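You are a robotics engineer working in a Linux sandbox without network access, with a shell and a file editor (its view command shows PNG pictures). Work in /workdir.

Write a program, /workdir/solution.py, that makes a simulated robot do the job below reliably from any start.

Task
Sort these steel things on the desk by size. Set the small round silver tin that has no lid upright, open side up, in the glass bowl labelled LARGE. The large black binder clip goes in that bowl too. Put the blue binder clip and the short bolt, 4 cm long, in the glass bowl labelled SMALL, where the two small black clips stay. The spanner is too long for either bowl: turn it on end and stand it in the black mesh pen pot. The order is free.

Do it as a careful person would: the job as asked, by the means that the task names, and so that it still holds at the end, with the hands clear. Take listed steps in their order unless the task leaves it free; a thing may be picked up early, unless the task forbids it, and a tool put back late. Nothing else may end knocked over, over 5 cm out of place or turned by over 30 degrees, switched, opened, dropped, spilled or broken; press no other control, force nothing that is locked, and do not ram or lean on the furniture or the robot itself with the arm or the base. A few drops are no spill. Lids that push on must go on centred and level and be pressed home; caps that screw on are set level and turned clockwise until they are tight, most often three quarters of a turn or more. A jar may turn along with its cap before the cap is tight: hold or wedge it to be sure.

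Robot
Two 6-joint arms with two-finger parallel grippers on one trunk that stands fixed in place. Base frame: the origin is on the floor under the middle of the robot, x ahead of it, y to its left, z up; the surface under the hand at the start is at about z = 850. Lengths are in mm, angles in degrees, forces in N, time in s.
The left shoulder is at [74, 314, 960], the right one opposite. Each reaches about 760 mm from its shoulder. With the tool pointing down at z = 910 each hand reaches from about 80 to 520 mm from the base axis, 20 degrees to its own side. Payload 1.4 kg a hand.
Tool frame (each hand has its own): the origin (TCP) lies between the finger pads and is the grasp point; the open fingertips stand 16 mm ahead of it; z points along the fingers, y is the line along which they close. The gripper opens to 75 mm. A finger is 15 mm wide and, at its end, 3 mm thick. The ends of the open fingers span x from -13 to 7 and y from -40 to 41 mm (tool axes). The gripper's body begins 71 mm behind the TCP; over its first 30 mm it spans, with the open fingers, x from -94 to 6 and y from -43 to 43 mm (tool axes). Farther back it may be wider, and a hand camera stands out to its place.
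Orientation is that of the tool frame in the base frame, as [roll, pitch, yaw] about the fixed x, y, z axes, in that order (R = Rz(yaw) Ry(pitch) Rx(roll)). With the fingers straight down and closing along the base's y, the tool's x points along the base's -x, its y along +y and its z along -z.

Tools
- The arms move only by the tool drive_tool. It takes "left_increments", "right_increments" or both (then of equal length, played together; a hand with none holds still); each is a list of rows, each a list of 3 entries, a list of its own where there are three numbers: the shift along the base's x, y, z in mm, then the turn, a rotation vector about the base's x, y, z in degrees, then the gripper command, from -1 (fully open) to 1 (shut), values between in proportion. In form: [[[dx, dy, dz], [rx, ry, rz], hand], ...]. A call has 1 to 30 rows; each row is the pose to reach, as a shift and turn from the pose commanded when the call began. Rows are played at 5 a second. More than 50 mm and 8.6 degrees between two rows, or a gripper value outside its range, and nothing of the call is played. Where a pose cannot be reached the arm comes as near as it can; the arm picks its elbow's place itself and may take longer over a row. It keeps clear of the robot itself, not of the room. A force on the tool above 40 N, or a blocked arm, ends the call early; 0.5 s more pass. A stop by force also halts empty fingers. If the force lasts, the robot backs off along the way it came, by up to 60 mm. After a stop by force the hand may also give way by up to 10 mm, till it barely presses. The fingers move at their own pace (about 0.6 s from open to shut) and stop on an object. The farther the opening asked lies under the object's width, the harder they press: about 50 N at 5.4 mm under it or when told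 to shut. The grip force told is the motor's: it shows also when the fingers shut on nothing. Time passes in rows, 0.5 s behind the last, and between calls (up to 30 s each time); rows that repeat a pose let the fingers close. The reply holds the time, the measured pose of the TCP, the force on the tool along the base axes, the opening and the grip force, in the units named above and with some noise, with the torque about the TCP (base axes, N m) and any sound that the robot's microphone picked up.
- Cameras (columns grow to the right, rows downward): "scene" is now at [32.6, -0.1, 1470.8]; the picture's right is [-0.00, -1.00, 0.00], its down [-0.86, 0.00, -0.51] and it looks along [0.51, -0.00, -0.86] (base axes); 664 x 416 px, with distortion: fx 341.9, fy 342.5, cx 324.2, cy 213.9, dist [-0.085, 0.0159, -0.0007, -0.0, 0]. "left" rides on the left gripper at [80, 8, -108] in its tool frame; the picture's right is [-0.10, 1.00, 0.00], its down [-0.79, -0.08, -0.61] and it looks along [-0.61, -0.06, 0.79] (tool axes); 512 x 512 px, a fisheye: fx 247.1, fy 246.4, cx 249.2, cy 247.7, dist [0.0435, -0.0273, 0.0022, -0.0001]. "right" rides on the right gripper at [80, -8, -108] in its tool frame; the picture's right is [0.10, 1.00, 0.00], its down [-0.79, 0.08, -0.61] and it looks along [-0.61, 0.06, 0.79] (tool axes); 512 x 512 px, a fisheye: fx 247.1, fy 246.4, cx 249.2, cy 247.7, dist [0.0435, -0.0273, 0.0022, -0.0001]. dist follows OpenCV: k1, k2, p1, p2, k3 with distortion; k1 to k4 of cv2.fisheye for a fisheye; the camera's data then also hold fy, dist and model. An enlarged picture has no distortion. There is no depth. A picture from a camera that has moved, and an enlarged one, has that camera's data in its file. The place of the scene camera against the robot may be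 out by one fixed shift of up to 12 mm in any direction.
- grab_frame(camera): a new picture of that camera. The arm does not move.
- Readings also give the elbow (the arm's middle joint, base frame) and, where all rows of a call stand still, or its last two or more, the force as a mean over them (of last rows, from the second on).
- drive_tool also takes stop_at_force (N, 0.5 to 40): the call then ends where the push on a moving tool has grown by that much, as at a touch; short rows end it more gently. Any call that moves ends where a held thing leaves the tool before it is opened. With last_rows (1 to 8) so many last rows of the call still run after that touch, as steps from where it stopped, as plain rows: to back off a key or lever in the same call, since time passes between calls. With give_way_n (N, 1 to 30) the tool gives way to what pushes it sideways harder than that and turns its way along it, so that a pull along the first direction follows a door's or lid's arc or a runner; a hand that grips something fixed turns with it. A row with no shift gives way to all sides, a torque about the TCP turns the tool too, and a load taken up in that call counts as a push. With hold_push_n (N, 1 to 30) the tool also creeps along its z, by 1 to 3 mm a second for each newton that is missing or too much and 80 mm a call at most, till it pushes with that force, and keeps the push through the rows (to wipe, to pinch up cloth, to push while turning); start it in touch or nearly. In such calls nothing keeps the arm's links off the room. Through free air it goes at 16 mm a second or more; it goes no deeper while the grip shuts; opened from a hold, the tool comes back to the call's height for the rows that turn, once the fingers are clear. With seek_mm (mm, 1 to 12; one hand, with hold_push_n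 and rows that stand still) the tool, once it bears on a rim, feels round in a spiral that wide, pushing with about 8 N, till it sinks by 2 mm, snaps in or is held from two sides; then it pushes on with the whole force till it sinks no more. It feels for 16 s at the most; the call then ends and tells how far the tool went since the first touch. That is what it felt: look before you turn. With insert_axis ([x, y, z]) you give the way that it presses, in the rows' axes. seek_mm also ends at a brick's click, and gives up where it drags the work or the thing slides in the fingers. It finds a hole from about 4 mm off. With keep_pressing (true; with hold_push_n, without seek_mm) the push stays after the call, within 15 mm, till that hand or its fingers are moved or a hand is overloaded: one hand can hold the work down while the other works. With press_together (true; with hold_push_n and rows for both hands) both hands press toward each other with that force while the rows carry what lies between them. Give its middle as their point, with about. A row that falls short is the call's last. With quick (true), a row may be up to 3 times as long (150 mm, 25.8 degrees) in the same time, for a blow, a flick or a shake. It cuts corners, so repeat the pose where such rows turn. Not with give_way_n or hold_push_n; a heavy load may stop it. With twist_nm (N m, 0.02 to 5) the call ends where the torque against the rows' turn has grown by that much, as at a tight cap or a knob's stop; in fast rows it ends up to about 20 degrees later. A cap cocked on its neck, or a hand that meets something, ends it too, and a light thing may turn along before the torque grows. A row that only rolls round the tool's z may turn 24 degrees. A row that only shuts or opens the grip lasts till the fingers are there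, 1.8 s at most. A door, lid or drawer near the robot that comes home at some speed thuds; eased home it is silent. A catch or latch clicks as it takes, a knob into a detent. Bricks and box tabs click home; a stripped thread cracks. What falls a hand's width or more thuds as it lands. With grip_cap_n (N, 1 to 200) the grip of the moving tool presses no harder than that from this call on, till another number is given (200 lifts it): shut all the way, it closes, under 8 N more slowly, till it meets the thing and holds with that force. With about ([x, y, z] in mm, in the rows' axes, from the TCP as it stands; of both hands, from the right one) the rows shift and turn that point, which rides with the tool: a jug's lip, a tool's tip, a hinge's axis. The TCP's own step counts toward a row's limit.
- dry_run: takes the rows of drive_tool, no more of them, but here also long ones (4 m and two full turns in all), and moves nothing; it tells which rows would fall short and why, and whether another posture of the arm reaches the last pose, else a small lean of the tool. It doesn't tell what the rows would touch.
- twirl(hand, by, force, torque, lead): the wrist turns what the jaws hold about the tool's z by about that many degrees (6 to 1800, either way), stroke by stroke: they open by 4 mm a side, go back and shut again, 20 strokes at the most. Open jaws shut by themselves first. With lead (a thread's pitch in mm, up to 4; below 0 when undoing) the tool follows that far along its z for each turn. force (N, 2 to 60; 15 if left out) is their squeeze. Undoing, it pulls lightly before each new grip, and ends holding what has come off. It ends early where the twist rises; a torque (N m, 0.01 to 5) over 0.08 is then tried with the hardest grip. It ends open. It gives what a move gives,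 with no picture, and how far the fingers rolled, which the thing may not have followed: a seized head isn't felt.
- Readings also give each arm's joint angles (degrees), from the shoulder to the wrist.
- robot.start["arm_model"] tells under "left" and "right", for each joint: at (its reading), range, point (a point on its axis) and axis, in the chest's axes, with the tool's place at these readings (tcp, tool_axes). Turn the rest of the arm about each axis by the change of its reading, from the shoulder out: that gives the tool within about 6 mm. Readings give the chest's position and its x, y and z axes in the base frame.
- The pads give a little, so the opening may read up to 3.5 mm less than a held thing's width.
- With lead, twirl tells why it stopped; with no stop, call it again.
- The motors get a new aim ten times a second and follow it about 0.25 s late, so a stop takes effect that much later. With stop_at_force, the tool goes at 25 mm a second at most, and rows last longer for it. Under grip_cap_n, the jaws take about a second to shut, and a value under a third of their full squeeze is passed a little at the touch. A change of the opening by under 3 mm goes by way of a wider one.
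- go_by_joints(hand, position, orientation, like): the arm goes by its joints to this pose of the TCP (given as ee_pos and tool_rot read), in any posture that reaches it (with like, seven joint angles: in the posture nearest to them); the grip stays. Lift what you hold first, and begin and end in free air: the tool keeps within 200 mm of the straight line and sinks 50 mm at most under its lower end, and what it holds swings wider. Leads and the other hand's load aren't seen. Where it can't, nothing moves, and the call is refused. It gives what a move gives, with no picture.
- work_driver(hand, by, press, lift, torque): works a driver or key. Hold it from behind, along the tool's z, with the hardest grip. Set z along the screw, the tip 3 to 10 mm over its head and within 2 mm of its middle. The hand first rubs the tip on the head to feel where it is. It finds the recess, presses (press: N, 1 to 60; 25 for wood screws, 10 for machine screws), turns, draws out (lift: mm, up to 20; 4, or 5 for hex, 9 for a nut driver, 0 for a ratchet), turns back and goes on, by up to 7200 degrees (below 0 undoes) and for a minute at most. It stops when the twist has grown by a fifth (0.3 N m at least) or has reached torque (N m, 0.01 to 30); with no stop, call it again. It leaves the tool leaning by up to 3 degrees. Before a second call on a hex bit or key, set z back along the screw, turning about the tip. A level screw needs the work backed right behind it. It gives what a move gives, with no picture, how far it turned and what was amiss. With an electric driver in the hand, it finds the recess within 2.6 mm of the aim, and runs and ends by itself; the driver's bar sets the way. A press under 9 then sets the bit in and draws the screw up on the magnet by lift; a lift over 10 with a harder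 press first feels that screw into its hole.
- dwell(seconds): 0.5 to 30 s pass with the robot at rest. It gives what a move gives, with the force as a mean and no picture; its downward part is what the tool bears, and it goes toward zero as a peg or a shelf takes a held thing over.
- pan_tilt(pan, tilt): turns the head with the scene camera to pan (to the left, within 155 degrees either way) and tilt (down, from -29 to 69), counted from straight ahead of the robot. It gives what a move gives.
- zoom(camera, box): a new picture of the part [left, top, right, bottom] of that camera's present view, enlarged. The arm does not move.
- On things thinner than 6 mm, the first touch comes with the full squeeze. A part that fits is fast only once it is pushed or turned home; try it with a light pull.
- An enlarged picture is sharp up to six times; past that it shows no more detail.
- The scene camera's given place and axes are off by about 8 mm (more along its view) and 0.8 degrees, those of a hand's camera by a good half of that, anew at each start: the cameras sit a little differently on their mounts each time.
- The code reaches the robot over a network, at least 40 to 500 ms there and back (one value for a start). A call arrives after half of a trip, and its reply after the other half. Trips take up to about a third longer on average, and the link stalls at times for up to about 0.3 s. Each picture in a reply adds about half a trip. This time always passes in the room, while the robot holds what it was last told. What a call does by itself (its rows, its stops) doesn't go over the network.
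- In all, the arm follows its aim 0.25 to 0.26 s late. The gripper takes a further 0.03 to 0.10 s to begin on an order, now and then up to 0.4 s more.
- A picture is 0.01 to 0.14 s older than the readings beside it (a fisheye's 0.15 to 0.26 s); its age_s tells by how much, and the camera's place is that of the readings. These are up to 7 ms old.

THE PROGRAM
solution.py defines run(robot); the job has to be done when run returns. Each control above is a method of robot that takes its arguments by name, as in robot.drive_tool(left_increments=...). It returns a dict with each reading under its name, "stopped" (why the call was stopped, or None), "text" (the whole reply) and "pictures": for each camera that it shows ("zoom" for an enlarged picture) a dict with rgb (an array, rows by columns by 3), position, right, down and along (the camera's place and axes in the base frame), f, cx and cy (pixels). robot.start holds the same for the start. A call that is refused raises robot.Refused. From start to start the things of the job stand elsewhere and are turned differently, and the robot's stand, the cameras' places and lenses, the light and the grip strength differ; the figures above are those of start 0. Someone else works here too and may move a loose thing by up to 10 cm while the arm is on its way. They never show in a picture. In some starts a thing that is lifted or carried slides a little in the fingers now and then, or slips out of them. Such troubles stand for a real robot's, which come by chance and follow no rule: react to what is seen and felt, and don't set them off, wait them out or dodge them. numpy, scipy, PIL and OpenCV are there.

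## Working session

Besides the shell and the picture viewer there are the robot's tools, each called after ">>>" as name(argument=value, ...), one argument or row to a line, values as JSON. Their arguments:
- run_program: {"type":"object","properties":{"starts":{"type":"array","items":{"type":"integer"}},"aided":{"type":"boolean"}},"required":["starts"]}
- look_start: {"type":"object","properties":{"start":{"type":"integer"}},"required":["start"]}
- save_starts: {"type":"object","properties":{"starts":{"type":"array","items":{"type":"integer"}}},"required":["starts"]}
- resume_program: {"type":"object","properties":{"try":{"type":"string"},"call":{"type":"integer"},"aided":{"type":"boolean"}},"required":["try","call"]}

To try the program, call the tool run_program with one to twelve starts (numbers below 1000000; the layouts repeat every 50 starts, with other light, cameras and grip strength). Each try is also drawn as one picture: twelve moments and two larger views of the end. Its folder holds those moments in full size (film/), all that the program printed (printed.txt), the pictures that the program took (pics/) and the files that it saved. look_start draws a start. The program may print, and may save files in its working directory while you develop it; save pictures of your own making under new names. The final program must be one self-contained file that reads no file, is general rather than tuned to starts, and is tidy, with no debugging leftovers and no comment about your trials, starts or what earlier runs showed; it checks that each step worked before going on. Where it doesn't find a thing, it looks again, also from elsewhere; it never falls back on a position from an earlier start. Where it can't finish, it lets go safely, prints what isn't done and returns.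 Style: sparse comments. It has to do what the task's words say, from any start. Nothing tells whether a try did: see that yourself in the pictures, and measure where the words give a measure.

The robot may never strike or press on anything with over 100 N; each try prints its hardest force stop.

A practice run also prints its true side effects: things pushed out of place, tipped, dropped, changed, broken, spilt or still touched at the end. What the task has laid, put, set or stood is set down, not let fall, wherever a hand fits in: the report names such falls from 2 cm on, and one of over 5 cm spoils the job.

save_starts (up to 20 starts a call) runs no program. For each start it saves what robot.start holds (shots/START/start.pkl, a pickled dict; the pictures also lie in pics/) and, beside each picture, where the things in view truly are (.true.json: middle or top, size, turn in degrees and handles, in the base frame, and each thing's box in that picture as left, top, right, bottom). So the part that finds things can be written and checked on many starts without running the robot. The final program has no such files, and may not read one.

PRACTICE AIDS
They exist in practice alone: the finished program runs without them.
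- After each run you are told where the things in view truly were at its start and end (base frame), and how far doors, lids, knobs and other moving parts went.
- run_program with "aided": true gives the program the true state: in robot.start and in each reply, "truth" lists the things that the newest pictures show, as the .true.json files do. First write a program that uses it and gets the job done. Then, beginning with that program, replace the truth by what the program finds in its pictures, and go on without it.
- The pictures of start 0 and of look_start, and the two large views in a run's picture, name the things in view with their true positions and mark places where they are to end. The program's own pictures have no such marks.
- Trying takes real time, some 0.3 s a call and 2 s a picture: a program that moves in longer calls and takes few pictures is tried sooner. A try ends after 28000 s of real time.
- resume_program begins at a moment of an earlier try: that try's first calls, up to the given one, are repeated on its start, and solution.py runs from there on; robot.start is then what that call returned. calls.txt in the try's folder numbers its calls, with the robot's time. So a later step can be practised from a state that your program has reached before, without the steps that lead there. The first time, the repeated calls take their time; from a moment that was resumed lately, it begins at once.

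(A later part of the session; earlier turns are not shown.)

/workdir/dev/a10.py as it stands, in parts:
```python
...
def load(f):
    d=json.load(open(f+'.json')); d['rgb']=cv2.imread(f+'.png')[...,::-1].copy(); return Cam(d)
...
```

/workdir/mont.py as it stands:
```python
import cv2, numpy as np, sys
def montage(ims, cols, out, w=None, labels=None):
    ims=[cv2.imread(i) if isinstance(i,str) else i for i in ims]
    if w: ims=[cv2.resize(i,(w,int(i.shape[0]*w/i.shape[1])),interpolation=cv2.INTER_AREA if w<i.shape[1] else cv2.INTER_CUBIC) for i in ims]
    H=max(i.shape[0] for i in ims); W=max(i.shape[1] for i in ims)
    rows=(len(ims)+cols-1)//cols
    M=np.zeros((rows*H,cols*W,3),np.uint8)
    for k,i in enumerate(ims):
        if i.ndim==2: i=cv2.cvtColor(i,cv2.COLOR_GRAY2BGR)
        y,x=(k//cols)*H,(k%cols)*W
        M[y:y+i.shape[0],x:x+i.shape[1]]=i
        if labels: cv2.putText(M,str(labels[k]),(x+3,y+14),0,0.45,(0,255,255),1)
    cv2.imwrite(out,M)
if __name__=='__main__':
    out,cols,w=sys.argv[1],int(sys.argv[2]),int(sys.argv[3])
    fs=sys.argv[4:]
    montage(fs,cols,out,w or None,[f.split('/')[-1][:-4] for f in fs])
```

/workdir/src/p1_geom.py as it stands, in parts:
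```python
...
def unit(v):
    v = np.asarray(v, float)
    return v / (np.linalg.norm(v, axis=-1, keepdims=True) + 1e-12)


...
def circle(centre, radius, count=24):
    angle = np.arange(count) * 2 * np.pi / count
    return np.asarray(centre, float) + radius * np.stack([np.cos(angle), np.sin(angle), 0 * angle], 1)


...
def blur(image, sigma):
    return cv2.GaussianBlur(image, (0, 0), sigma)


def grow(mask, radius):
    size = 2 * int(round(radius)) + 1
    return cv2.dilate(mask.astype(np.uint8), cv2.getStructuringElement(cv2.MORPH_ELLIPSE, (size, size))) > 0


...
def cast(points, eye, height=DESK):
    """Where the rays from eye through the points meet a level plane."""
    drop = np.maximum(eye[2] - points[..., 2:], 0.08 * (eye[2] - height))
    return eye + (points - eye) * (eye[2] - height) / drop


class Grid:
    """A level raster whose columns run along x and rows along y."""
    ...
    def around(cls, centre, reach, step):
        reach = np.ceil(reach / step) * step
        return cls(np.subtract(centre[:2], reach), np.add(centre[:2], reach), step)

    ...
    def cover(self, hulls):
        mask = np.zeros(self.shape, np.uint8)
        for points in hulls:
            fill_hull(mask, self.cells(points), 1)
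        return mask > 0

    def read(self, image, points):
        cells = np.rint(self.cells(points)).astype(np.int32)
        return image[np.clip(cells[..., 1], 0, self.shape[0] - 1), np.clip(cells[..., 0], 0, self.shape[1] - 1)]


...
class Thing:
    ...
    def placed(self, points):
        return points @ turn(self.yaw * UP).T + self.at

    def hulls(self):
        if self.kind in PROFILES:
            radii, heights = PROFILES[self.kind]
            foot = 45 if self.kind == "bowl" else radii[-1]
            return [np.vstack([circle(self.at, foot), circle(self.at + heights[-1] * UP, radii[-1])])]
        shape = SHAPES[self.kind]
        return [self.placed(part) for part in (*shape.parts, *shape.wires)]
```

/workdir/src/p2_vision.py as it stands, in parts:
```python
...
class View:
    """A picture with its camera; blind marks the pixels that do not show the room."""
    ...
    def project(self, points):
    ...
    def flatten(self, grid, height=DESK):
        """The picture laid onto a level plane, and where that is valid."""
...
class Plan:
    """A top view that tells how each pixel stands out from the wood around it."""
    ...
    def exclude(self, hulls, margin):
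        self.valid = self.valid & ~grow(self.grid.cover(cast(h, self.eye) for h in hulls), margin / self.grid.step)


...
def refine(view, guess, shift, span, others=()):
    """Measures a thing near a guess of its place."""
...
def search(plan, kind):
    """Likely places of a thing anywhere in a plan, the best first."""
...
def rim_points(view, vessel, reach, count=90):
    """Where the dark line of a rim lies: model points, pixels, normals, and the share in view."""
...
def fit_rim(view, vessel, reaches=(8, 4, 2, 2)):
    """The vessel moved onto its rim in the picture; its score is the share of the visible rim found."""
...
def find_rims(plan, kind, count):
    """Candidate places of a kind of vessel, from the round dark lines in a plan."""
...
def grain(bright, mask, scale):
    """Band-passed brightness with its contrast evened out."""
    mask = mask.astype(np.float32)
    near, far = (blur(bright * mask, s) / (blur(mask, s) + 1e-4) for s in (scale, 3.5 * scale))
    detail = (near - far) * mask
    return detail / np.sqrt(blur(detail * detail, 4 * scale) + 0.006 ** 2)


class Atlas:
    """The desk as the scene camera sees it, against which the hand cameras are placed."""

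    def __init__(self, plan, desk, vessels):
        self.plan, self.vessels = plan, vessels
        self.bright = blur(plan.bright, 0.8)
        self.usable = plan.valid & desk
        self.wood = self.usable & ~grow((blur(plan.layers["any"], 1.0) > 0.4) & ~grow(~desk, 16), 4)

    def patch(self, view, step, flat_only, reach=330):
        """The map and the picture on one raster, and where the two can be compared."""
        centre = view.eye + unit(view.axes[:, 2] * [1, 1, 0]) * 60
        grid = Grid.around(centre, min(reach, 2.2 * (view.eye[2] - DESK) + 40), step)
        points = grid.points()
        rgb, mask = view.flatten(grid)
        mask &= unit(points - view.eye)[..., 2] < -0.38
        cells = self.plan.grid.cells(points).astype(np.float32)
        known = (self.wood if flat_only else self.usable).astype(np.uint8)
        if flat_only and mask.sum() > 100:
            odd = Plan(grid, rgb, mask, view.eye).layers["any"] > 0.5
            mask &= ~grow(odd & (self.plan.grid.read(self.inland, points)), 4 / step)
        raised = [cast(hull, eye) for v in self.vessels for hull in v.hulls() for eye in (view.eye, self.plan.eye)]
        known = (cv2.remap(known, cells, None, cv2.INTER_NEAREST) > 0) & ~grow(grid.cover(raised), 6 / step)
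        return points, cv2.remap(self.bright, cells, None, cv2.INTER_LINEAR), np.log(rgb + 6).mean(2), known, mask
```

View /workdir/v/a.png

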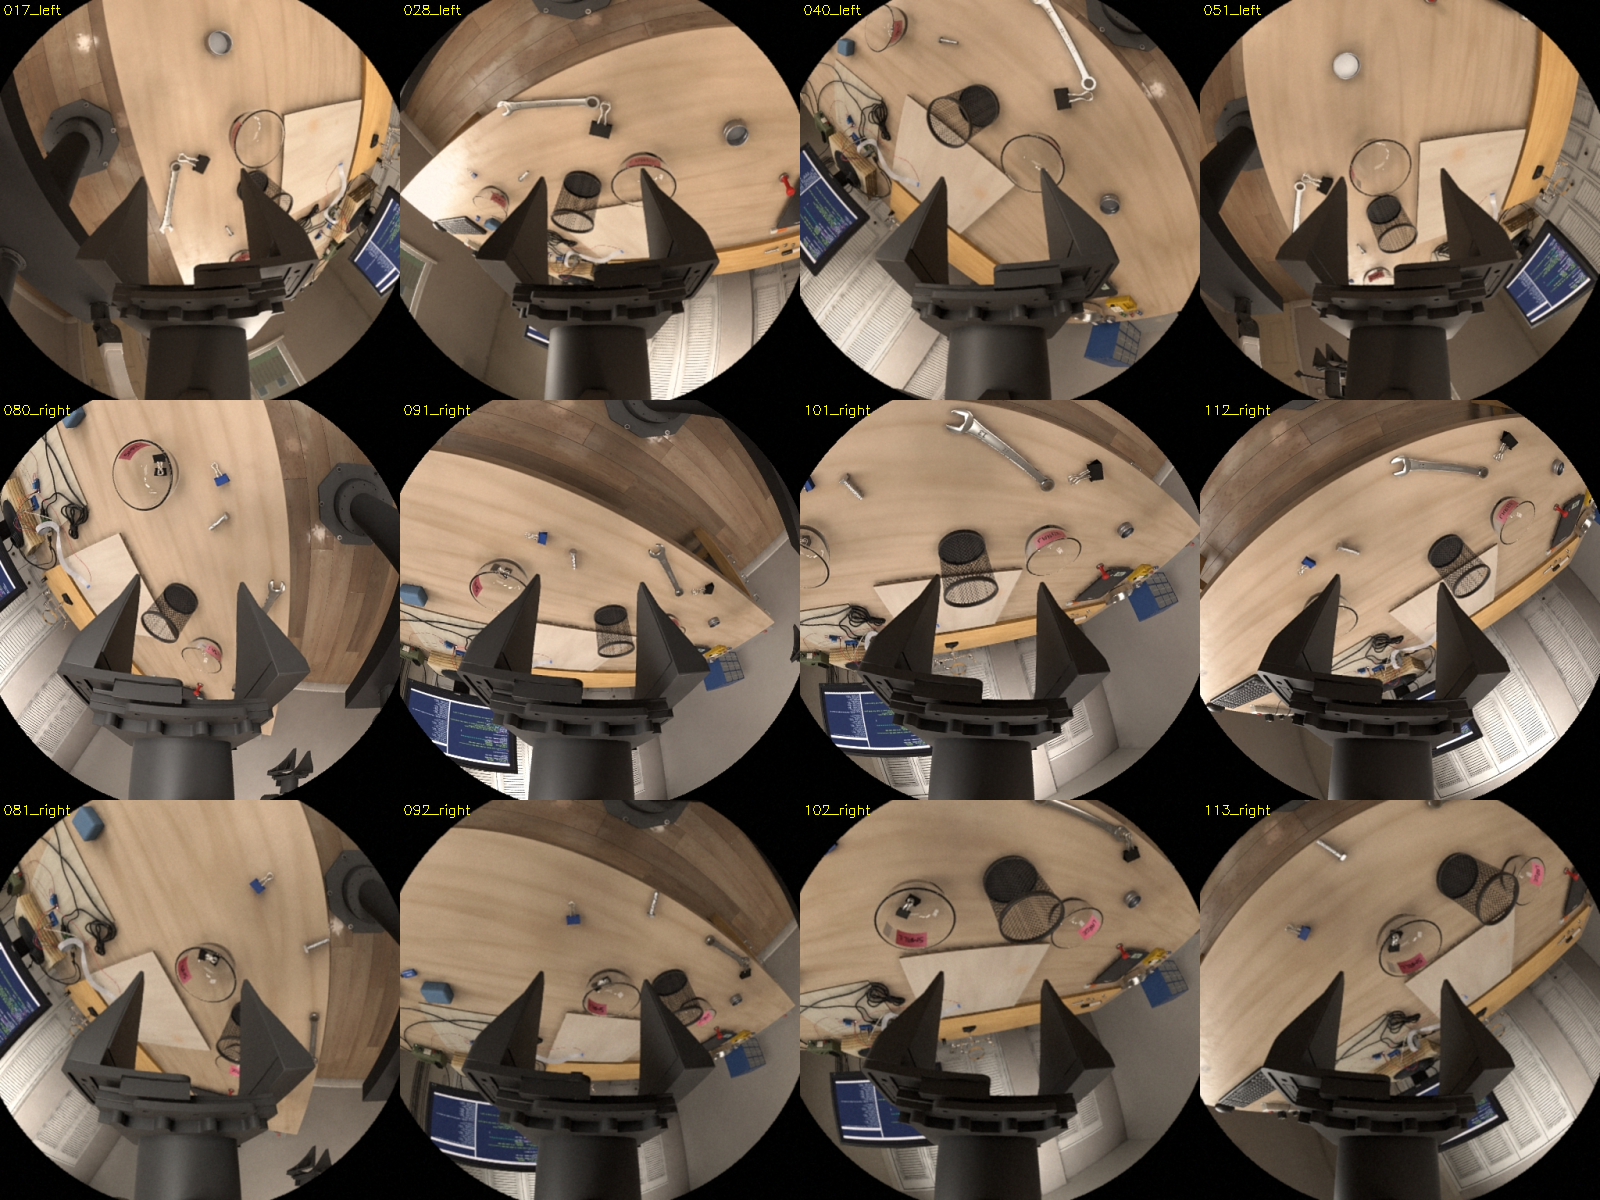

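```bash
cd /workdir; python3 - <<'EOF'
s=open('src/p2_vision.py').read()
s=s[:s.index('class Atlas:')]
s+='''def stitch(tiles):
    """Joins enlarged pictures of one camera into a single view that looks straight down."""
    grid, total, weight = Grid((240, -640), (840, 640), 0.7), 0, 0
    for tile in tiles:
        rgb, valid = tile.flatten(grid)
        share = np.minimum(cv2.distanceTransform(valid.astype(np.uint8), cv2.DIST_L2, 3), 40) ** 2
        total, weight = total + rgb * share[..., None], weight + share
    eye = tiles[0].eye
    focal, (column, row) = (eye[2] - DESK) / grid.step, grid.cells(eye)
    view = View({"rgb": total / (weight[..., None] + 1e-6), "position": eye, "right": (1, 0, 0), "down": (0, -1, 0),
                 "along": (0, 0, -1), "f": focal, "fy": -focal, "cx": column, "cy": row})
    view.blind[weight == 0] = 1
    return view


def level(view, vessels):
    """The error in the camera's height and tilt, from the known sizes of the rims."""
    x = np.zeros(3 + 2 * len(vessels))

    def unpack(x):
        return np.array([0, 0, x[0], x[1], x[2], 0]), np.pad(x[3:].reshape(-1, 2), ((0, 0), (0, 1)))

    for reach in (5, 3, 2, 1.5):
        error, shifts = unpack(x)
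        rims = [rim_points(view.moved(error), Thing(v.kind, v.at + shift), reach, 180) for v, shift in zip(vessels, shifts)]

        def misfit(trial):
            error, moved = unpack(trial)
            camera = view.moved(error)
            parts = [((camera.project(points + shift) - pixels) * normals).sum(1)
                     for (points, pixels, normals, _), shift in zip(rims, moved - shifts)]
            return np.concatenate(parts + [trial[:3] * [0.01, 0.15, 0.15]])

        x = least_squares(misfit, x, loss="cauchy", f_scale=reach / 5).x
    return unpack(x)[0]


class Atlas:
    """The desk as the scene camera sees it, against which the hand cameras are placed."""

    def __init__(self, plan, edge, vessels):
        self.plan, self.vessels, self.bright = plan, vessels, blur(plan.bright, 0.8)
        x = plan.grid.points()[..., 0]
        self.inland = x > edge + 10
        self.usable = plan.valid & (x > edge - 8) & (x < max(v.at[0] for v in vessels) + 50)
        self.bare = self.usable & ~grow((blur(plan.layers["any"], 1.0) > 0.4) & self.inland, 5)

    def overlay(self, view, step, known):
        """The map and the picture on one raster, and where each is fit for comparing."""
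        centre = view.eye + view.axes[:, 2] * [80, 80, 0]
        grid = Grid.around(centre, min(300, 2 * (view.eye[2] - DESK)), step)
        points = grid.points()
        rgb, seen = view.flatten(grid)
        seen &= (unit(points - view.eye)[..., 2] < -0.42) & (rgb.min(2) < 250)
        cells = self.plan.grid.cells(points).astype(np.float32)
        for mask, eye in ((seen, view.eye), (known := cv2.remap(known * np.uint8(1), cells, None, 0) > 0, self.plan.eye)):
            mask &= ~grow(grid.cover(cast(hull, eye) for v in self.vessels for hull in v.hulls()), 6 / step)
        return points, cv2.remap(self.bright, cells, None, cv2.INTER_LINEAR), known, np.log(rgb + 6).mean(2), seen

    def locate(self, views, shift=60, step=4):
        """The views, each shifted to where it fits the map best, the best first."""
        fits, span = [], int(shift / step)
        for view in views:
            _, mapped, known, pictured, seen = self.overlay(view, step, self.usable)
            a, b = np.pad(grain(mapped, known, 1.2), span), grain(pictured, seen, 1.2)
            overlap = cv2.matchTemplate(np.pad(known, span).astype(np.float32), seen.astype(np.float32), cv2.TM_CCORR)
            _, top, _, cell = cv2.minMaxLoc(cv2.matchTemplate(a, b, cv2.TM_CCORR) / np.sqrt(overlap + 500))
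            fits.append((top, view.moved(np.pad((np.array(cell) - span) * float(step), (0, 4)))))
        return [view for _, view in sorted(fits, key=lambda fit: -fit[0])]

    def register(self, view, step=2):
        """The view moved onto the map by wood grain and rims, the information on its pose, and the fit."""
        for scale, reach in ((4, 6), (3, 5), (2, 4), (1.4, 3), (1, 2), (1, 1.5), (1, 1.5)):
            points, mapped, known, pictured, seen = self.overlay(view, step, self.usable if scale > 1.5 else self.bare)
            both = known & seen
            a, b = grain(mapped, both, scale), grain(pictured, both, scale)
            inner = ~grow(~both, 1)
            if inner.sum() < 800:
                return view, None, 0.0
            rays = points[inner] - view.eye
            motion = np.concatenate([np.broadcast_to(np.eye(3), (len(rays), 3, 3)),
                                     np.radians(np.cross(np.eye(3), rays[:, None]))], 1)
            motion = motion[..., :2] - motion[..., 2:] * (rays[:, :2] / rays[:, 2:])[:, None]
            slope = (motion @ np.dstack(np.gradient((a + b) / (2 * step))[::-1])[inner][..., None])[..., 0]
            weight = 1 / (1 + 4 * blur((b - a) ** 2, 3 * scale)[inner]) ** 2 / (1.8 * scale ** 2)
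            rims = [rim_points(view, vessel, reach, 60)[:3] for vessel in self.vessels]
            rim, pixels, normals = (np.vstack(part) for part in zip(*rims))
            off = [((view.moved(e).project(rim) - pixels) * normals).sum(1) for e in np.eye(7, 6, -1) * 0.01]
            slope = np.vstack([slope, (np.column_stack(off[1:]) - off[0][:, None]) / 0.01])
            weight = np.append(weight, 1.5 / (1 + (3 * off[0] / reach) ** 2))
            information = slope.T @ (slope * weight[:, None]) + 0.01 * np.eye(6)
            view = view.moved(np.linalg.solve(information, slope.T @ (weight * np.append((b - a)[inner], -off[0]))))
        return view, information, np.corrcoef(a[inner], b[inner])[0, 1]
'''
open('src/p2_vision.py','w').write(s)
EOF
cat > dev/lib.py <<'EOF'
import sys,glob,pickle,time
sys.path.insert(0,'/workdir')
from mont import montage
for _f in sorted(glob.glob('/workdir/src/p*.py')):
    exec(compile(open(_f).read(),_f,'exec'))
np.set_printoptions(linewidth=200,suppress=True,precision=1)
NAMES={'tin':'silver disc tin','large clip':'large binder clip','blue clip':'blue binder clip','bolt':'small bolt','spanner':'spanner','pot':'pen pot','bowl':'glass bowl'}
def show(plan,things=(),scale=1,img=None):
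    im=np.clip(plan.rgb[...,::-1],0,255).astype(np.uint8).copy() if img is None else img
    im[~plan.valid]=im[~plan.valid]//2
    im=cv2.resize(im,None,fx=scale,fy=scale,interpolation=cv2.INTER_CUBIC)
    for t in things:
        hs=[circle(t.at+RIMS[t.kind][1]*UP,RIMS[t.kind][0],48)] if t.kind in RIMS else t.hulls()
        for h in hs:
            c=(plan.grid.cells(cast(h,plan.eye))+.5)*scale-.5
            cv2.polylines(im,[cv2.convexHull(np.round(c*16).astype(np.int32))],True,(0,255,0),1,cv2.LINE_AA,4)
    return np.ascontiguousarray(im.transpose(1,0,2)[::-1,::-1])
EOF
cat > dev/t1.py <<'EOF'
from lib import *
ims=[]
for run in ['004_start0','004_start1','004_start3']:
    log=pickle.load(open(f'runs/{run}/log.pkl','rb')); tr=log[0][1]['truth']
    t0=time.time()
    view=stitch([View(e[4]) for e in log if e[0]=='pic' and e[3]=='tile']); t1=time.time()
    grid=Grid((260,-620),(820,620),1.0)
    plan=Plan(grid,*view.flatten(grid),view.eye); t2=time.time()
    vs=[]
    for kind,n,k in (('bowl',4,2),('pot',3,1)):
        c=sorted([fit_rim(view,v) for v in find_rims(plan,kind,n)],key=lambda v:-v.score)
        print(kind,[(v.at[:2].round(1).tolist(),round(v.score,2)) for v in c]); vs+=c[:k]
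    t3=time.time(); err=level(view,vs); view=view.moved(err); t4=time.time()
    print('err',err.round(2),pickle.load(open(f'runs/{run}/map.pkl','rb'))[2].round(2))
    plan=Plan(grid,*view.flatten(grid),view.eye)
    vs=[fit_rim(view,v,(25,12,6,3,2)) for v in vs]
    for v in vs: print(v.kind,v.at,round(v.score,2),[np.array(t['centre'][:2]) for t in tr if t['name']==NAMES[v.kind]])
    prof=np.median(plan.bright[400:840],0); st=gaussian_filter1d(prof,1.5,order=1)
    edge=grid.low[0]+np.argmax(st[:int(min(v.at[0] for v in vs)-50-grid.low[0])]); print('edge',edge)
    x=grid.points()[...,0]
    plan.valid&=(x>edge+2)&(x<max(v.at[0] for v in vs)+70)
    plan.exclude([h for v in vs for h in v.hulls()],2)
    th=[]
    for kind in SHAPES:
        t5=time.time(); c=search(plan,kind); r=refine(view,c[0],4,10,vs); th.append(r)
        t=[t for t in tr if t['name']==NAMES[kind]][0]
        print(kind,[round(k.score,2) for k in c[:4]],len(c),'->',r.at[:2]-t['centre'][:2],round(r.yaw),t['yaw'],round(r.score,2),round(time.time()-t5,1))
    print('times',np.diff([t0,t1,t2,t3,t4]))
    ims.append(show(plan,vs+th)[100:520])
montage(ims,1,'v/a.png')
EOF
python3 dev/t1.py
```

```text
bowl [([536.7, -68.7], np.float64(0.96)), ([547.4, 198.8], np.float64(0.72)), ([525.3, 76.8], np.float64(0.19)), ([724.6, -198.1], np.float64(0.17))]
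pot [([497.9, 66.6], np.float64(0.78)), ([485.9, 175.0], np.float64(0.36)), ([475.6, -59.8], np.float64(0.34))]
err [ 0.   0.  -6.  -0.5  0.4  0. ] [16.8 -6.2 -4.5 -0.4  0.6  0.5]
bowl [524.8 -72.7 850. ] 0.99 [array([548., 189.]), array([541., -74.])]
bowl [533.5 190.  850. ] 1.0 [array([548., 189.]), array([541., -74.])]
pot [485.8  60.9 850. ] 0.84 [array([503.,  60.])]
edge 272.0
tin [0.64, 0.37, 0.12] 3 -> [-15.5  -0.5] 0 -1.0 0.67 0.1
large clip [0.73, 0.31, 0.26] 3 -> [-15.    0.5] -130 139.0 0.74 1.4
blue clip [0.61] 1 -> [-18.5   3. ] -151 117.0 0.66 0.3
bolt [0.57, 0.47, 0.24, 0.24] 4 -> [-16.5 177.5] 95 -162.0 0.29 0.7
spanner [0.62, 0.11] 2 -> [-12.    3.5] 92 92.0 0.39 2.6
times [1.3 0.3 0.5 0.1]
bowl [([533.4, 127.9], np.float64(1.0)), ([531.9, -264.3], np.float64(0.98)), ([720.4, -242.4], np.float64(0.18)), ([583.2, -6.0], np.float64(0.14))]
pot [([553.3, -5.9], np.float64(0.7)), ([486.6, -6.0], np.float64(0.29)), ([474.3, 114.0], np.float64(0.23))]
err [0.  0.  8.6 0.6 0.3 0. ] [11.8 -3.6 10.6  0.5  0.4 -0.6]
bowl [537.3 135.2 850. ] 1.0 [array([549., 126.]), array([ 540., -270.])]
bowl [ 532.5 -260.4  850. ] 0.97 [array([549., 126.]), array([ 540., -270.])]
pot [556.8  -0.8 850. ] 0.69 [array([570., -10.])]
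edge 279.0
tin [0.62, 0.3, 0.19, 0.12] 4 -> [-16.    7.5] 0 -125.0 0.65 0.1
large clip [0.8, 0.27] 2 -> [-13.5   8. ] 146 56.0 0.79 1.0
blue clip [0.6] 1 -> [-8.5  9. ] -166 103.0 0.64 0.3
bolt [0.51, 0.47, 0.24, 0.24] 5 -> [-121.5  200. ] -114 110.0 0.49 0.6
spanner [0.48, 0.22, 0.09] 3 -> [-3.5 25.5] 70 -110.0 0.51 3.4
times [1.2 0.3 0.5 0.1]
bowl [([613.9, 160.4], np.float64(0.89)), ([594.7, -235.3], np.float64(0.84)), ([680.2, 15.0], np.float64(0.21)), ([612.0, 5.1], np.float64(0.16))]
pot [([638.9, 12.9], np.float64(0.72)), ([557.7, 10.8], 0.0), ([544.2, 140.4], 0.0)]
err [ 0.   0.  26.4 -0.3  1.3  0. ] [-18.4  -8.   27.   -0.3   1.3   0.3]
bowl [613.7 161.1 850. ] 1.0 [array([594., 156.]), array([ 578., -250.])]
bowl [ 596.1 -244.8  850. ] 0.99 [array([594., 156.]), array([ 578., -250.])]
pot [641.3  10.4 850. ] 0.67 [array([626.,   6.])]
edge 273.0
tin [0.6, 0.31, 0.22, 0.15] 4 -> [18.   3.5] 0 171.0 0.64 0.1
large clip [0.78, 0.28, 0.19, 0.13] 4 -> [19.   5.5] -45 -135.0 0.77 1.7
blue clip [0.6, 0.52] 2 -> [17.5  6.5] -78 -166.0 0.61 0.4
bolt [0.54, 0.4, 0.33, 0.31] 8 -> [-12.  234.5] -117 28.0 0.46 0.8
spanner [0.63, 0.24, 0.1] 3 -> [18.   3.5] -116 -115.0 0.43 3.7
times [1.1 0.3 0.5 0.1]
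```

View /workdir/v/a.png

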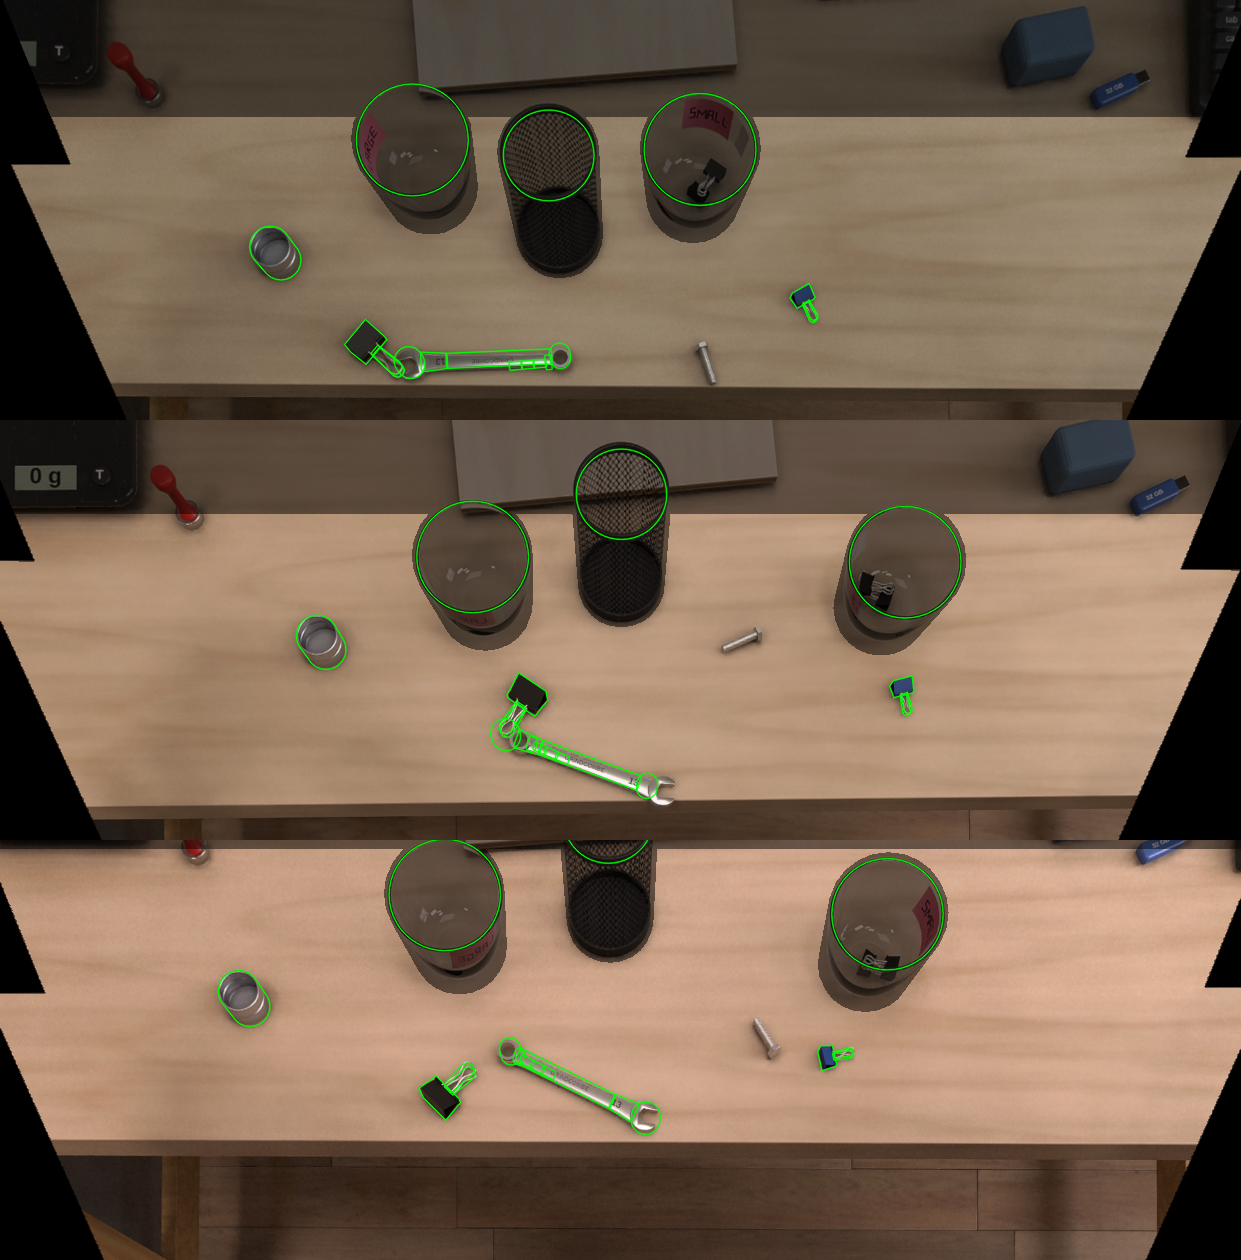

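```bash
cd /workdir; python3 - <<'EOF'
s=open('src/p2_vision.py').read()
s=s.replace('''class Atlas:''','''def desk_depth(plan, vessels):
    """For each cell of a plan, how far it lies behind the desk's front edge."""
    points = plan.grid.points()
    x, y = points[0, :, 0], points[:, 0, 1]
    step = gaussian_filter1d(plan.bright, 1.5 / plan.grid.step, axis=1, order=1)
    step *= ~grow(~plan.valid, 8) & (x < min(v.at[0] for v in vessels) - 50)
    rows, best = np.flatnonzero(np.abs(y) < 400)[::4], (-1.0, 0.0, 0.0)
    for slope in np.linspace(-0.06, 0.06, 41):
        columns = np.rint(np.arange(len(x)) + slope * y[rows, None] / plan.grid.step).astype(int)
        profile = np.median(step[rows[:, None], np.clip(columns, 0, len(x) - 1)], 0)
        best = max(best, (profile.max(), x[profile.argmax()], slope))
    return points[..., 0] - best[1] - best[2] * points[..., 1]


class Atlas:''')
s=s.replace('''    def __init__(self, plan, edge, vessels):
        self.plan, self.vessels, self.bright = plan, vessels, blur(plan.bright, 0.8)
        x = plan.grid.points()[..., 0]
        self.inland = x > edge + 10
        self.usable = plan.valid & (x > edge - 8) & (x < max(v.at[0] for v in vessels) + 50)
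        self.bare = self.usable & ~grow((blur(plan.layers["any"], 1.0) > 0.4) & self.inland, 5)
''','''    def __init__(self, plan, depth, vessels):
        self.plan, self.vessels, self.bright = plan, vessels, blur(plan.bright, 0.8)
        self.usable = plan.valid & (depth > -8) & (plan.grid.points()[..., 0] < max(v.at[0] for v in vessels) + 50)
        self.bare = self.usable & ~grow((blur(plan.layers["any"], 1.0) > 0.4) & (depth > 8), 5)
''')
open('src/p2_vision.py','w').write(s)
s=open('dev/t1.py').read()
a=s.index("    prof=np.median"); b=s.index("    plan.exclude")
s=s[:a]+'''    depth=desk_depth(plan,vs); print('edge',-depth[620,0]+260)
    x=grid.points()[...,0]
    plan=Plan(grid,plan.rgb,plan.valid&(depth>1.5)&(x<max(v.at[0] for v in vs)+70),plan.eye)
'''+s[b:]
s=s.replace("for kind in SHAPES:","for kind in ('tin','large clip','blue clip','spanner','bolt'):").replace("th.append(r)","th.append(r); plan.exclude(r.hulls(),2)").replace("refine(view,c[0],4,10,vs)","refine(view,c[0],4,10,vs+th)")
s=s.replace("    ims.append(show(plan,vs+th)[100:520])","    L=plan.layers; ims.append(show(plan,vs+th)[220:520]); plan.valid[:]=1; ims.append(show(plan,img=(np.dstack([L['blue']+L['steel'],L['steel'],L['dark']])*255).clip(0,255).astype(np.uint8))[220:520])")
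open('dev/t1.py','w').write(s)
EOF
python3 dev/t1.py | grep -v -e ^bowl -e ^pot
```

```text
err [ 0.   0.  -6.  -0.5  0.4  0. ] [16.8 -6.2 -4.5 -0.4  0.6  0.5]
edge 334.0
tin [0.64, 0.37, 0.12] 3 -> [-15.5  -0.5] 0 -1.0 0.67 0.1
large clip [0.73, 0.14] 2 -> [-15.    0.5] -130 139.0 0.74 1.0
blue clip [0.61] 1 -> [-18.5   3. ] -151 117.0 0.66 0.3
spanner [0.63] 1 -> [-12.    3.5] 92 92.0 0.4 1.1
bolt [0.47] 1 -> [-18.5   2.5] -161 -162.0 0.31 0.2
times [1.2 0.3 0.5 0.1]
err [0.  0.  8.6 0.6 0.3 0. ] [11.8 -3.6 10.6  0.5  0.4 -0.6]
edge 339.0
tin [0.62, 0.2, 0.12] 3 -> [-16.    7.5] 0 -125.0 0.65 0.1
large clip [0.8] 1 -> [-13.5   8. ] 146 56.0 0.79 0.7
blue clip [0.6] 1 -> [-8.5  9. ] -166 103.0 0.64 0.3
spanner [0.61] 1 -> [-10.   7.] -110 -110.0 0.66 1.2
bolt [0.47] 1 -> [-13.   10.5] 113 110.0 0.49 0.2
times [1.2 0.3 0.5 0.1]
err [ 0.   0.  26.4 -0.3  1.3  0. ] [-18.4  -8.   27.   -0.3   1.3   0.3]
edge 418.0
tin [0.6, 0.2, 0.15] 3 -> [18.   3.5] 0 171.0 0.64 0.1
large clip [0.78, 0.19, 0.13] 3 -> [19.   5.5] -45 -135.0 0.77 1.2
blue clip [0.6, 0.52] 2 -> [17.5  6.5] -78 -166.0 0.61 0.4
spanner [0.63] 1 -> [18.   3.5] -116 -115.0 0.43 1.2
bolt [0.4, 0.31] 2 -> [18.   5.5] 24 28.0 0.42 0.3
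times [1.1 0.3 0.4 0.1]
```

View /workdir/v/a.png

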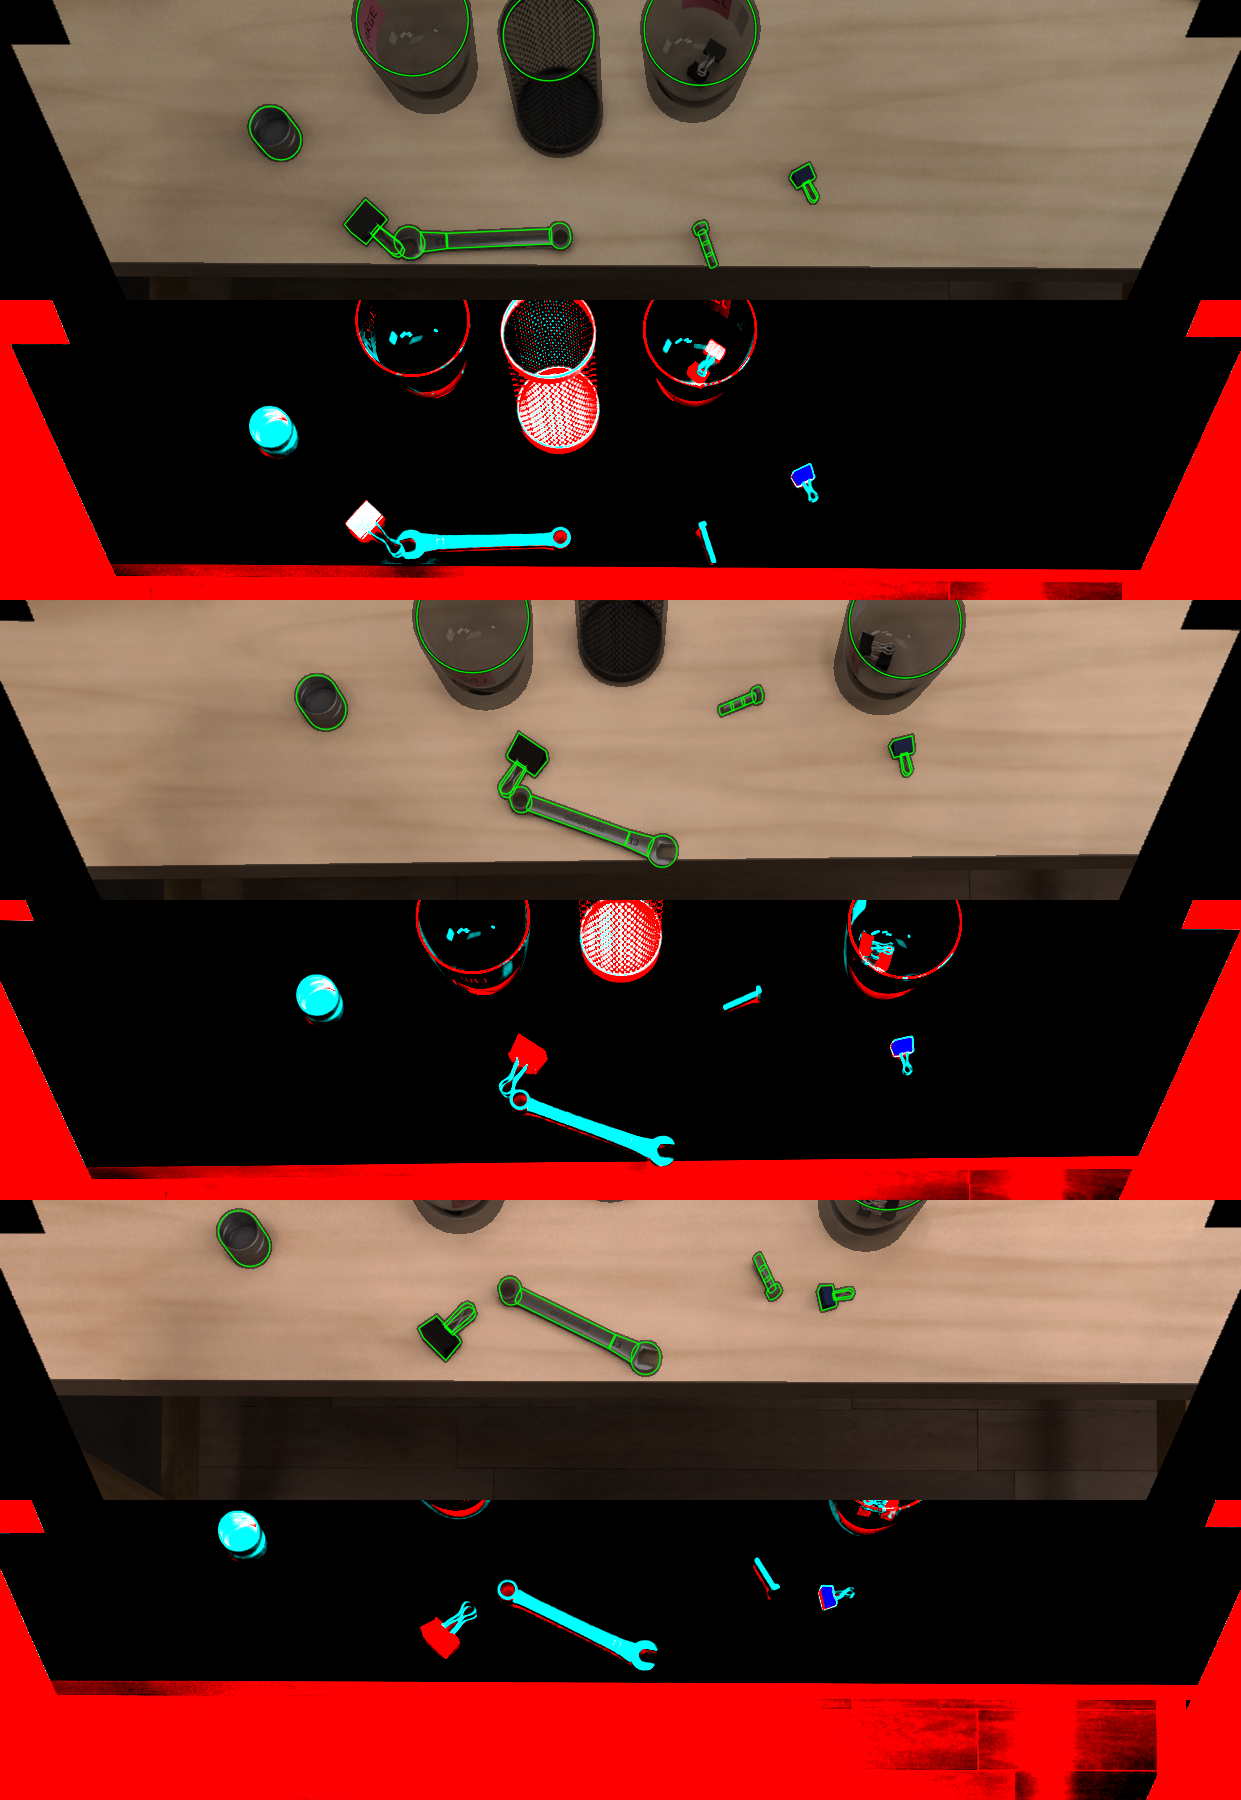

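```bash
cd /workdir; df -h . | tail -1; head -c 900 runs/006_start0/calls.txt; echo; python3 - <<'EOF'
import pickle,numpy as np
np.set_printoptions(linewidth=200,suppress=True,precision=1)
log,rec=pickle.load(open('runs/006_start0/log.pkl','rb'))
for tag,cp,cR,r in rec:
    if tag in('touch','untouch','stop5','after'): print(tag[:3],cp[2].round(1),np.array(r['right_ee_pos']),r['right_contact_force'][2],r['stopped'] or '',end=' | ')
print(); print([ (np.array(r['right_ee_pos'])-cp).round(1).tolist() for tag,cp,cR,r in rec if tag=='step'][50:100:2])
print({k:v for k,v in rec[-1][3].items() if 'left' not in k})
print({k:v for k,v in log[0][1]['pictures']['left'].items() if k!='rgb'})
EOF
```

```text
/dev/vda        252G  1.7G   80G   3% /
1 1.5 s drive_tool
2 3.2 s drive_tool
3 4.6 s pan_tilt
4 5.8 s go_by_joints
5 12.6 s drive_tool
6 15.8 s drive_tool
7 17.1 s dwell
8 17.3 s grab_frame
9 17.8 s zoom
10 18.2 s zoom
11 18.6 s grab_frame
12 20.9 s drive_tool
13 22.2 s dwell
14 22.5 s grab_frame
15 22.9 s zoom
16 23.3 s zoom
17 23.7 s grab_frame
18 27.1 s drive_tool
19 28.3 s dwell
20 28.6 s grab_frame
21 29.0 s zoom
22 29.4 s zoom
23 29.9 s grab_frame
24 33.2 s drive_tool
25 36.4 s drive_tool
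26 37.6 s dwell
27 37.9 s grab_frame
28 38.3 s zoom
29 38.8 s zoom
30 39.2 s grab_frame
31 46.2 s drive_tool
32 50.2 s drive_tool
33 52.0 s drive_tool
34 53.0 s drive_tool
35 54.0 s drive_tool
36 55.0 s drive_tool
37 56.0 s drive_tool
38 56.9 s drive_tool
39 57.9 s drive_tool
40 58.9 s drive_tool
41 59.9 s drive_tool
42 60.9 s drive_tool
43 61.9 s drive_tool
44 62.8 s drive_tool
45 63.8 s drive_tool
46 64.8 s drive_tool
47 65.8 s drive
tou 873.5 [ 431.  -329.8  878.7] 2.2  | tou 872.0 [ 430.7 -330.   876.8] 3.3  | tou 870.5 [ 431.1 -330.   875.7] 1.7  | tou 869.0 [ 431.2 -330.   873.8] 2.2  | tou 867.5 [ 430.8 -330.   872.7] 1.9  | tou 866.0 [ 431.1 -330.1  871. ] 2.4  | tou 864.5 [ 431.1 -329.7  869.1] 2.6  | tou 863.0 [ 431.1 -330.   869.1] 2.8  | tou 861.5 [ 431.1 -330.1  869. ] 3.9  | tou 860.0 [ 431.1 -330.1  868.9] 4.5  | tou 858.5 [ 431.2 -329.4  868.7] 7.5  | tou 857.0 [ 431.2 -330.   868.7] 7.0  | tou 855.5 [ 431.2 -330.   868.6] 7.5  | tou 854.0 [ 431.2 -330.   868.6] 8.2  | tou 852.5 [ 431.2 -330.   868.5] 9.0  | tou 851.0 [ 431.3 -330.   868.4] 10.2  | unt 853.0 [ 431.2 -330.5  868.5] 9.6  | unt 855.0 [ 431.2 -330.2  868.6] 7.7  | unt 857.0 [ 431.2 -330.1  868.8] 6.3  | unt 859.0 [ 431.2 -330.   868.9] 5.6  | unt 861.0 [ 431.2 -329.8  869.1] 4.4  | unt 863.0 [ 431.2 -330.2  869.2] 3.4  | unt 865.0 [ 431.2 -329.9  869.3] 2.0  | unt 867.0 [ 431.2 -329.8  869.5] -0.4  | unt 869.0 [ 430.8 -329.9  869.6] 0.5  | unt 871.0 [ 429.  -329.6  869.6] -1.4  | unt 873.0 [ 428.7 -329.5  870.6] -0.7  | unt 875.0 [ 428.3 -329.5  871.9] -2.2  | unt 877.0 [ 428.5 -330.1  873.2] -1.7  | unt 879.0 [ 427.7 -329.4  873.6] -2.0  | sto 850.0 [ 431.1 -330.5  869.6] -1.5 stopped in row 11 (right hand): the force on the tool changed by as much as was asked; the commanded pose now lies on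 the row's line, as far along as the tool got | aft 850.0 [ 431.  -330.1  869.7] 0.4  | aft 850.0 [ 431.  -330.1  869.7] 0.0  | aft 870.0 [ 427.6 -329.1  880.7] -4.9  | 
[[-0.8, -0.5, 4.9], [0.1, -0.8, 7.7], [-1.0, -0.5, 6.0], [-0.8, -0.6, 5.7], [-0.4, -0.3, 4.7], [-0.8, -0.3, 1.7], [-0.7, -0.3, 1.3], [-0.6, -0.5, 1.5], [-0.1, -0.6, 1.8], [-0.3, -0.3, 2.7], [-0.4, -0.4, 2.7], [-0.6, 0.3, 3.3], [-1.1, -0.1, 3.7], [1.7, -0.2, 3.7], [1.1, -0.3, -2.8], [-0.1, -0.4, -6.2], [-0.3, -0.6, -6.1], [-0.9, -1.3, -6.2], [-0.8, -0.9, -6.3], [-0.5, -1.4, -6.0], [-0.6, -0.9, -6.1], [-0.7, 0.9, -5.7], [-0.8, 2.4, -5.9], [-0.6, 2.1, -5.8], [-0.7, 1.4, -5.6]]
{'stopped': None, 'clock': 200.6, 'right_ee_pos': [427.6, -329.1, 880.7], 'right_tool_rot': [179.9, 14.0, -179.7], 'right_contact_force': [-1.7, 0.0, -4.9], 'right_torque': [-0.03, -0.08, 0.04], 'right_width': 38.0, 'right_grasp_force': 0.1, 'right_joint angles': [-4.5, 21.1, 0.0, 101.6, 43.4, 88.8, -4.7], 'right_elbow': [175.0, -308.9, 1206.1], "right joints allow a turn about the tool's z of": [120.0, -110.0], 'chest position': [0.1, -0.1, 960.1], 'chest axes': [[1.0, 0.0, 0.0], [0.0, 1.0, 0.0], [0.0, 0.0, 1.0]], 'head pan, tilt': [-15.1, 45.0]}
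{'position': array([199.9, 583.2, 996.7]), 'right': array([0.1, 1. , 0. ]), 'down': array([ 0.8, -0.1,  0.6]), 'along': array([ 0.6, -0. , -0.8]), 'f': 247.1, 'cx': 249.2, 'cy': 247.7, 'fy': 246.4, 'dist': array([ 0., -0.,  0., -0.]), 'model': 'fisheye', 'age_s': 0.174}
```

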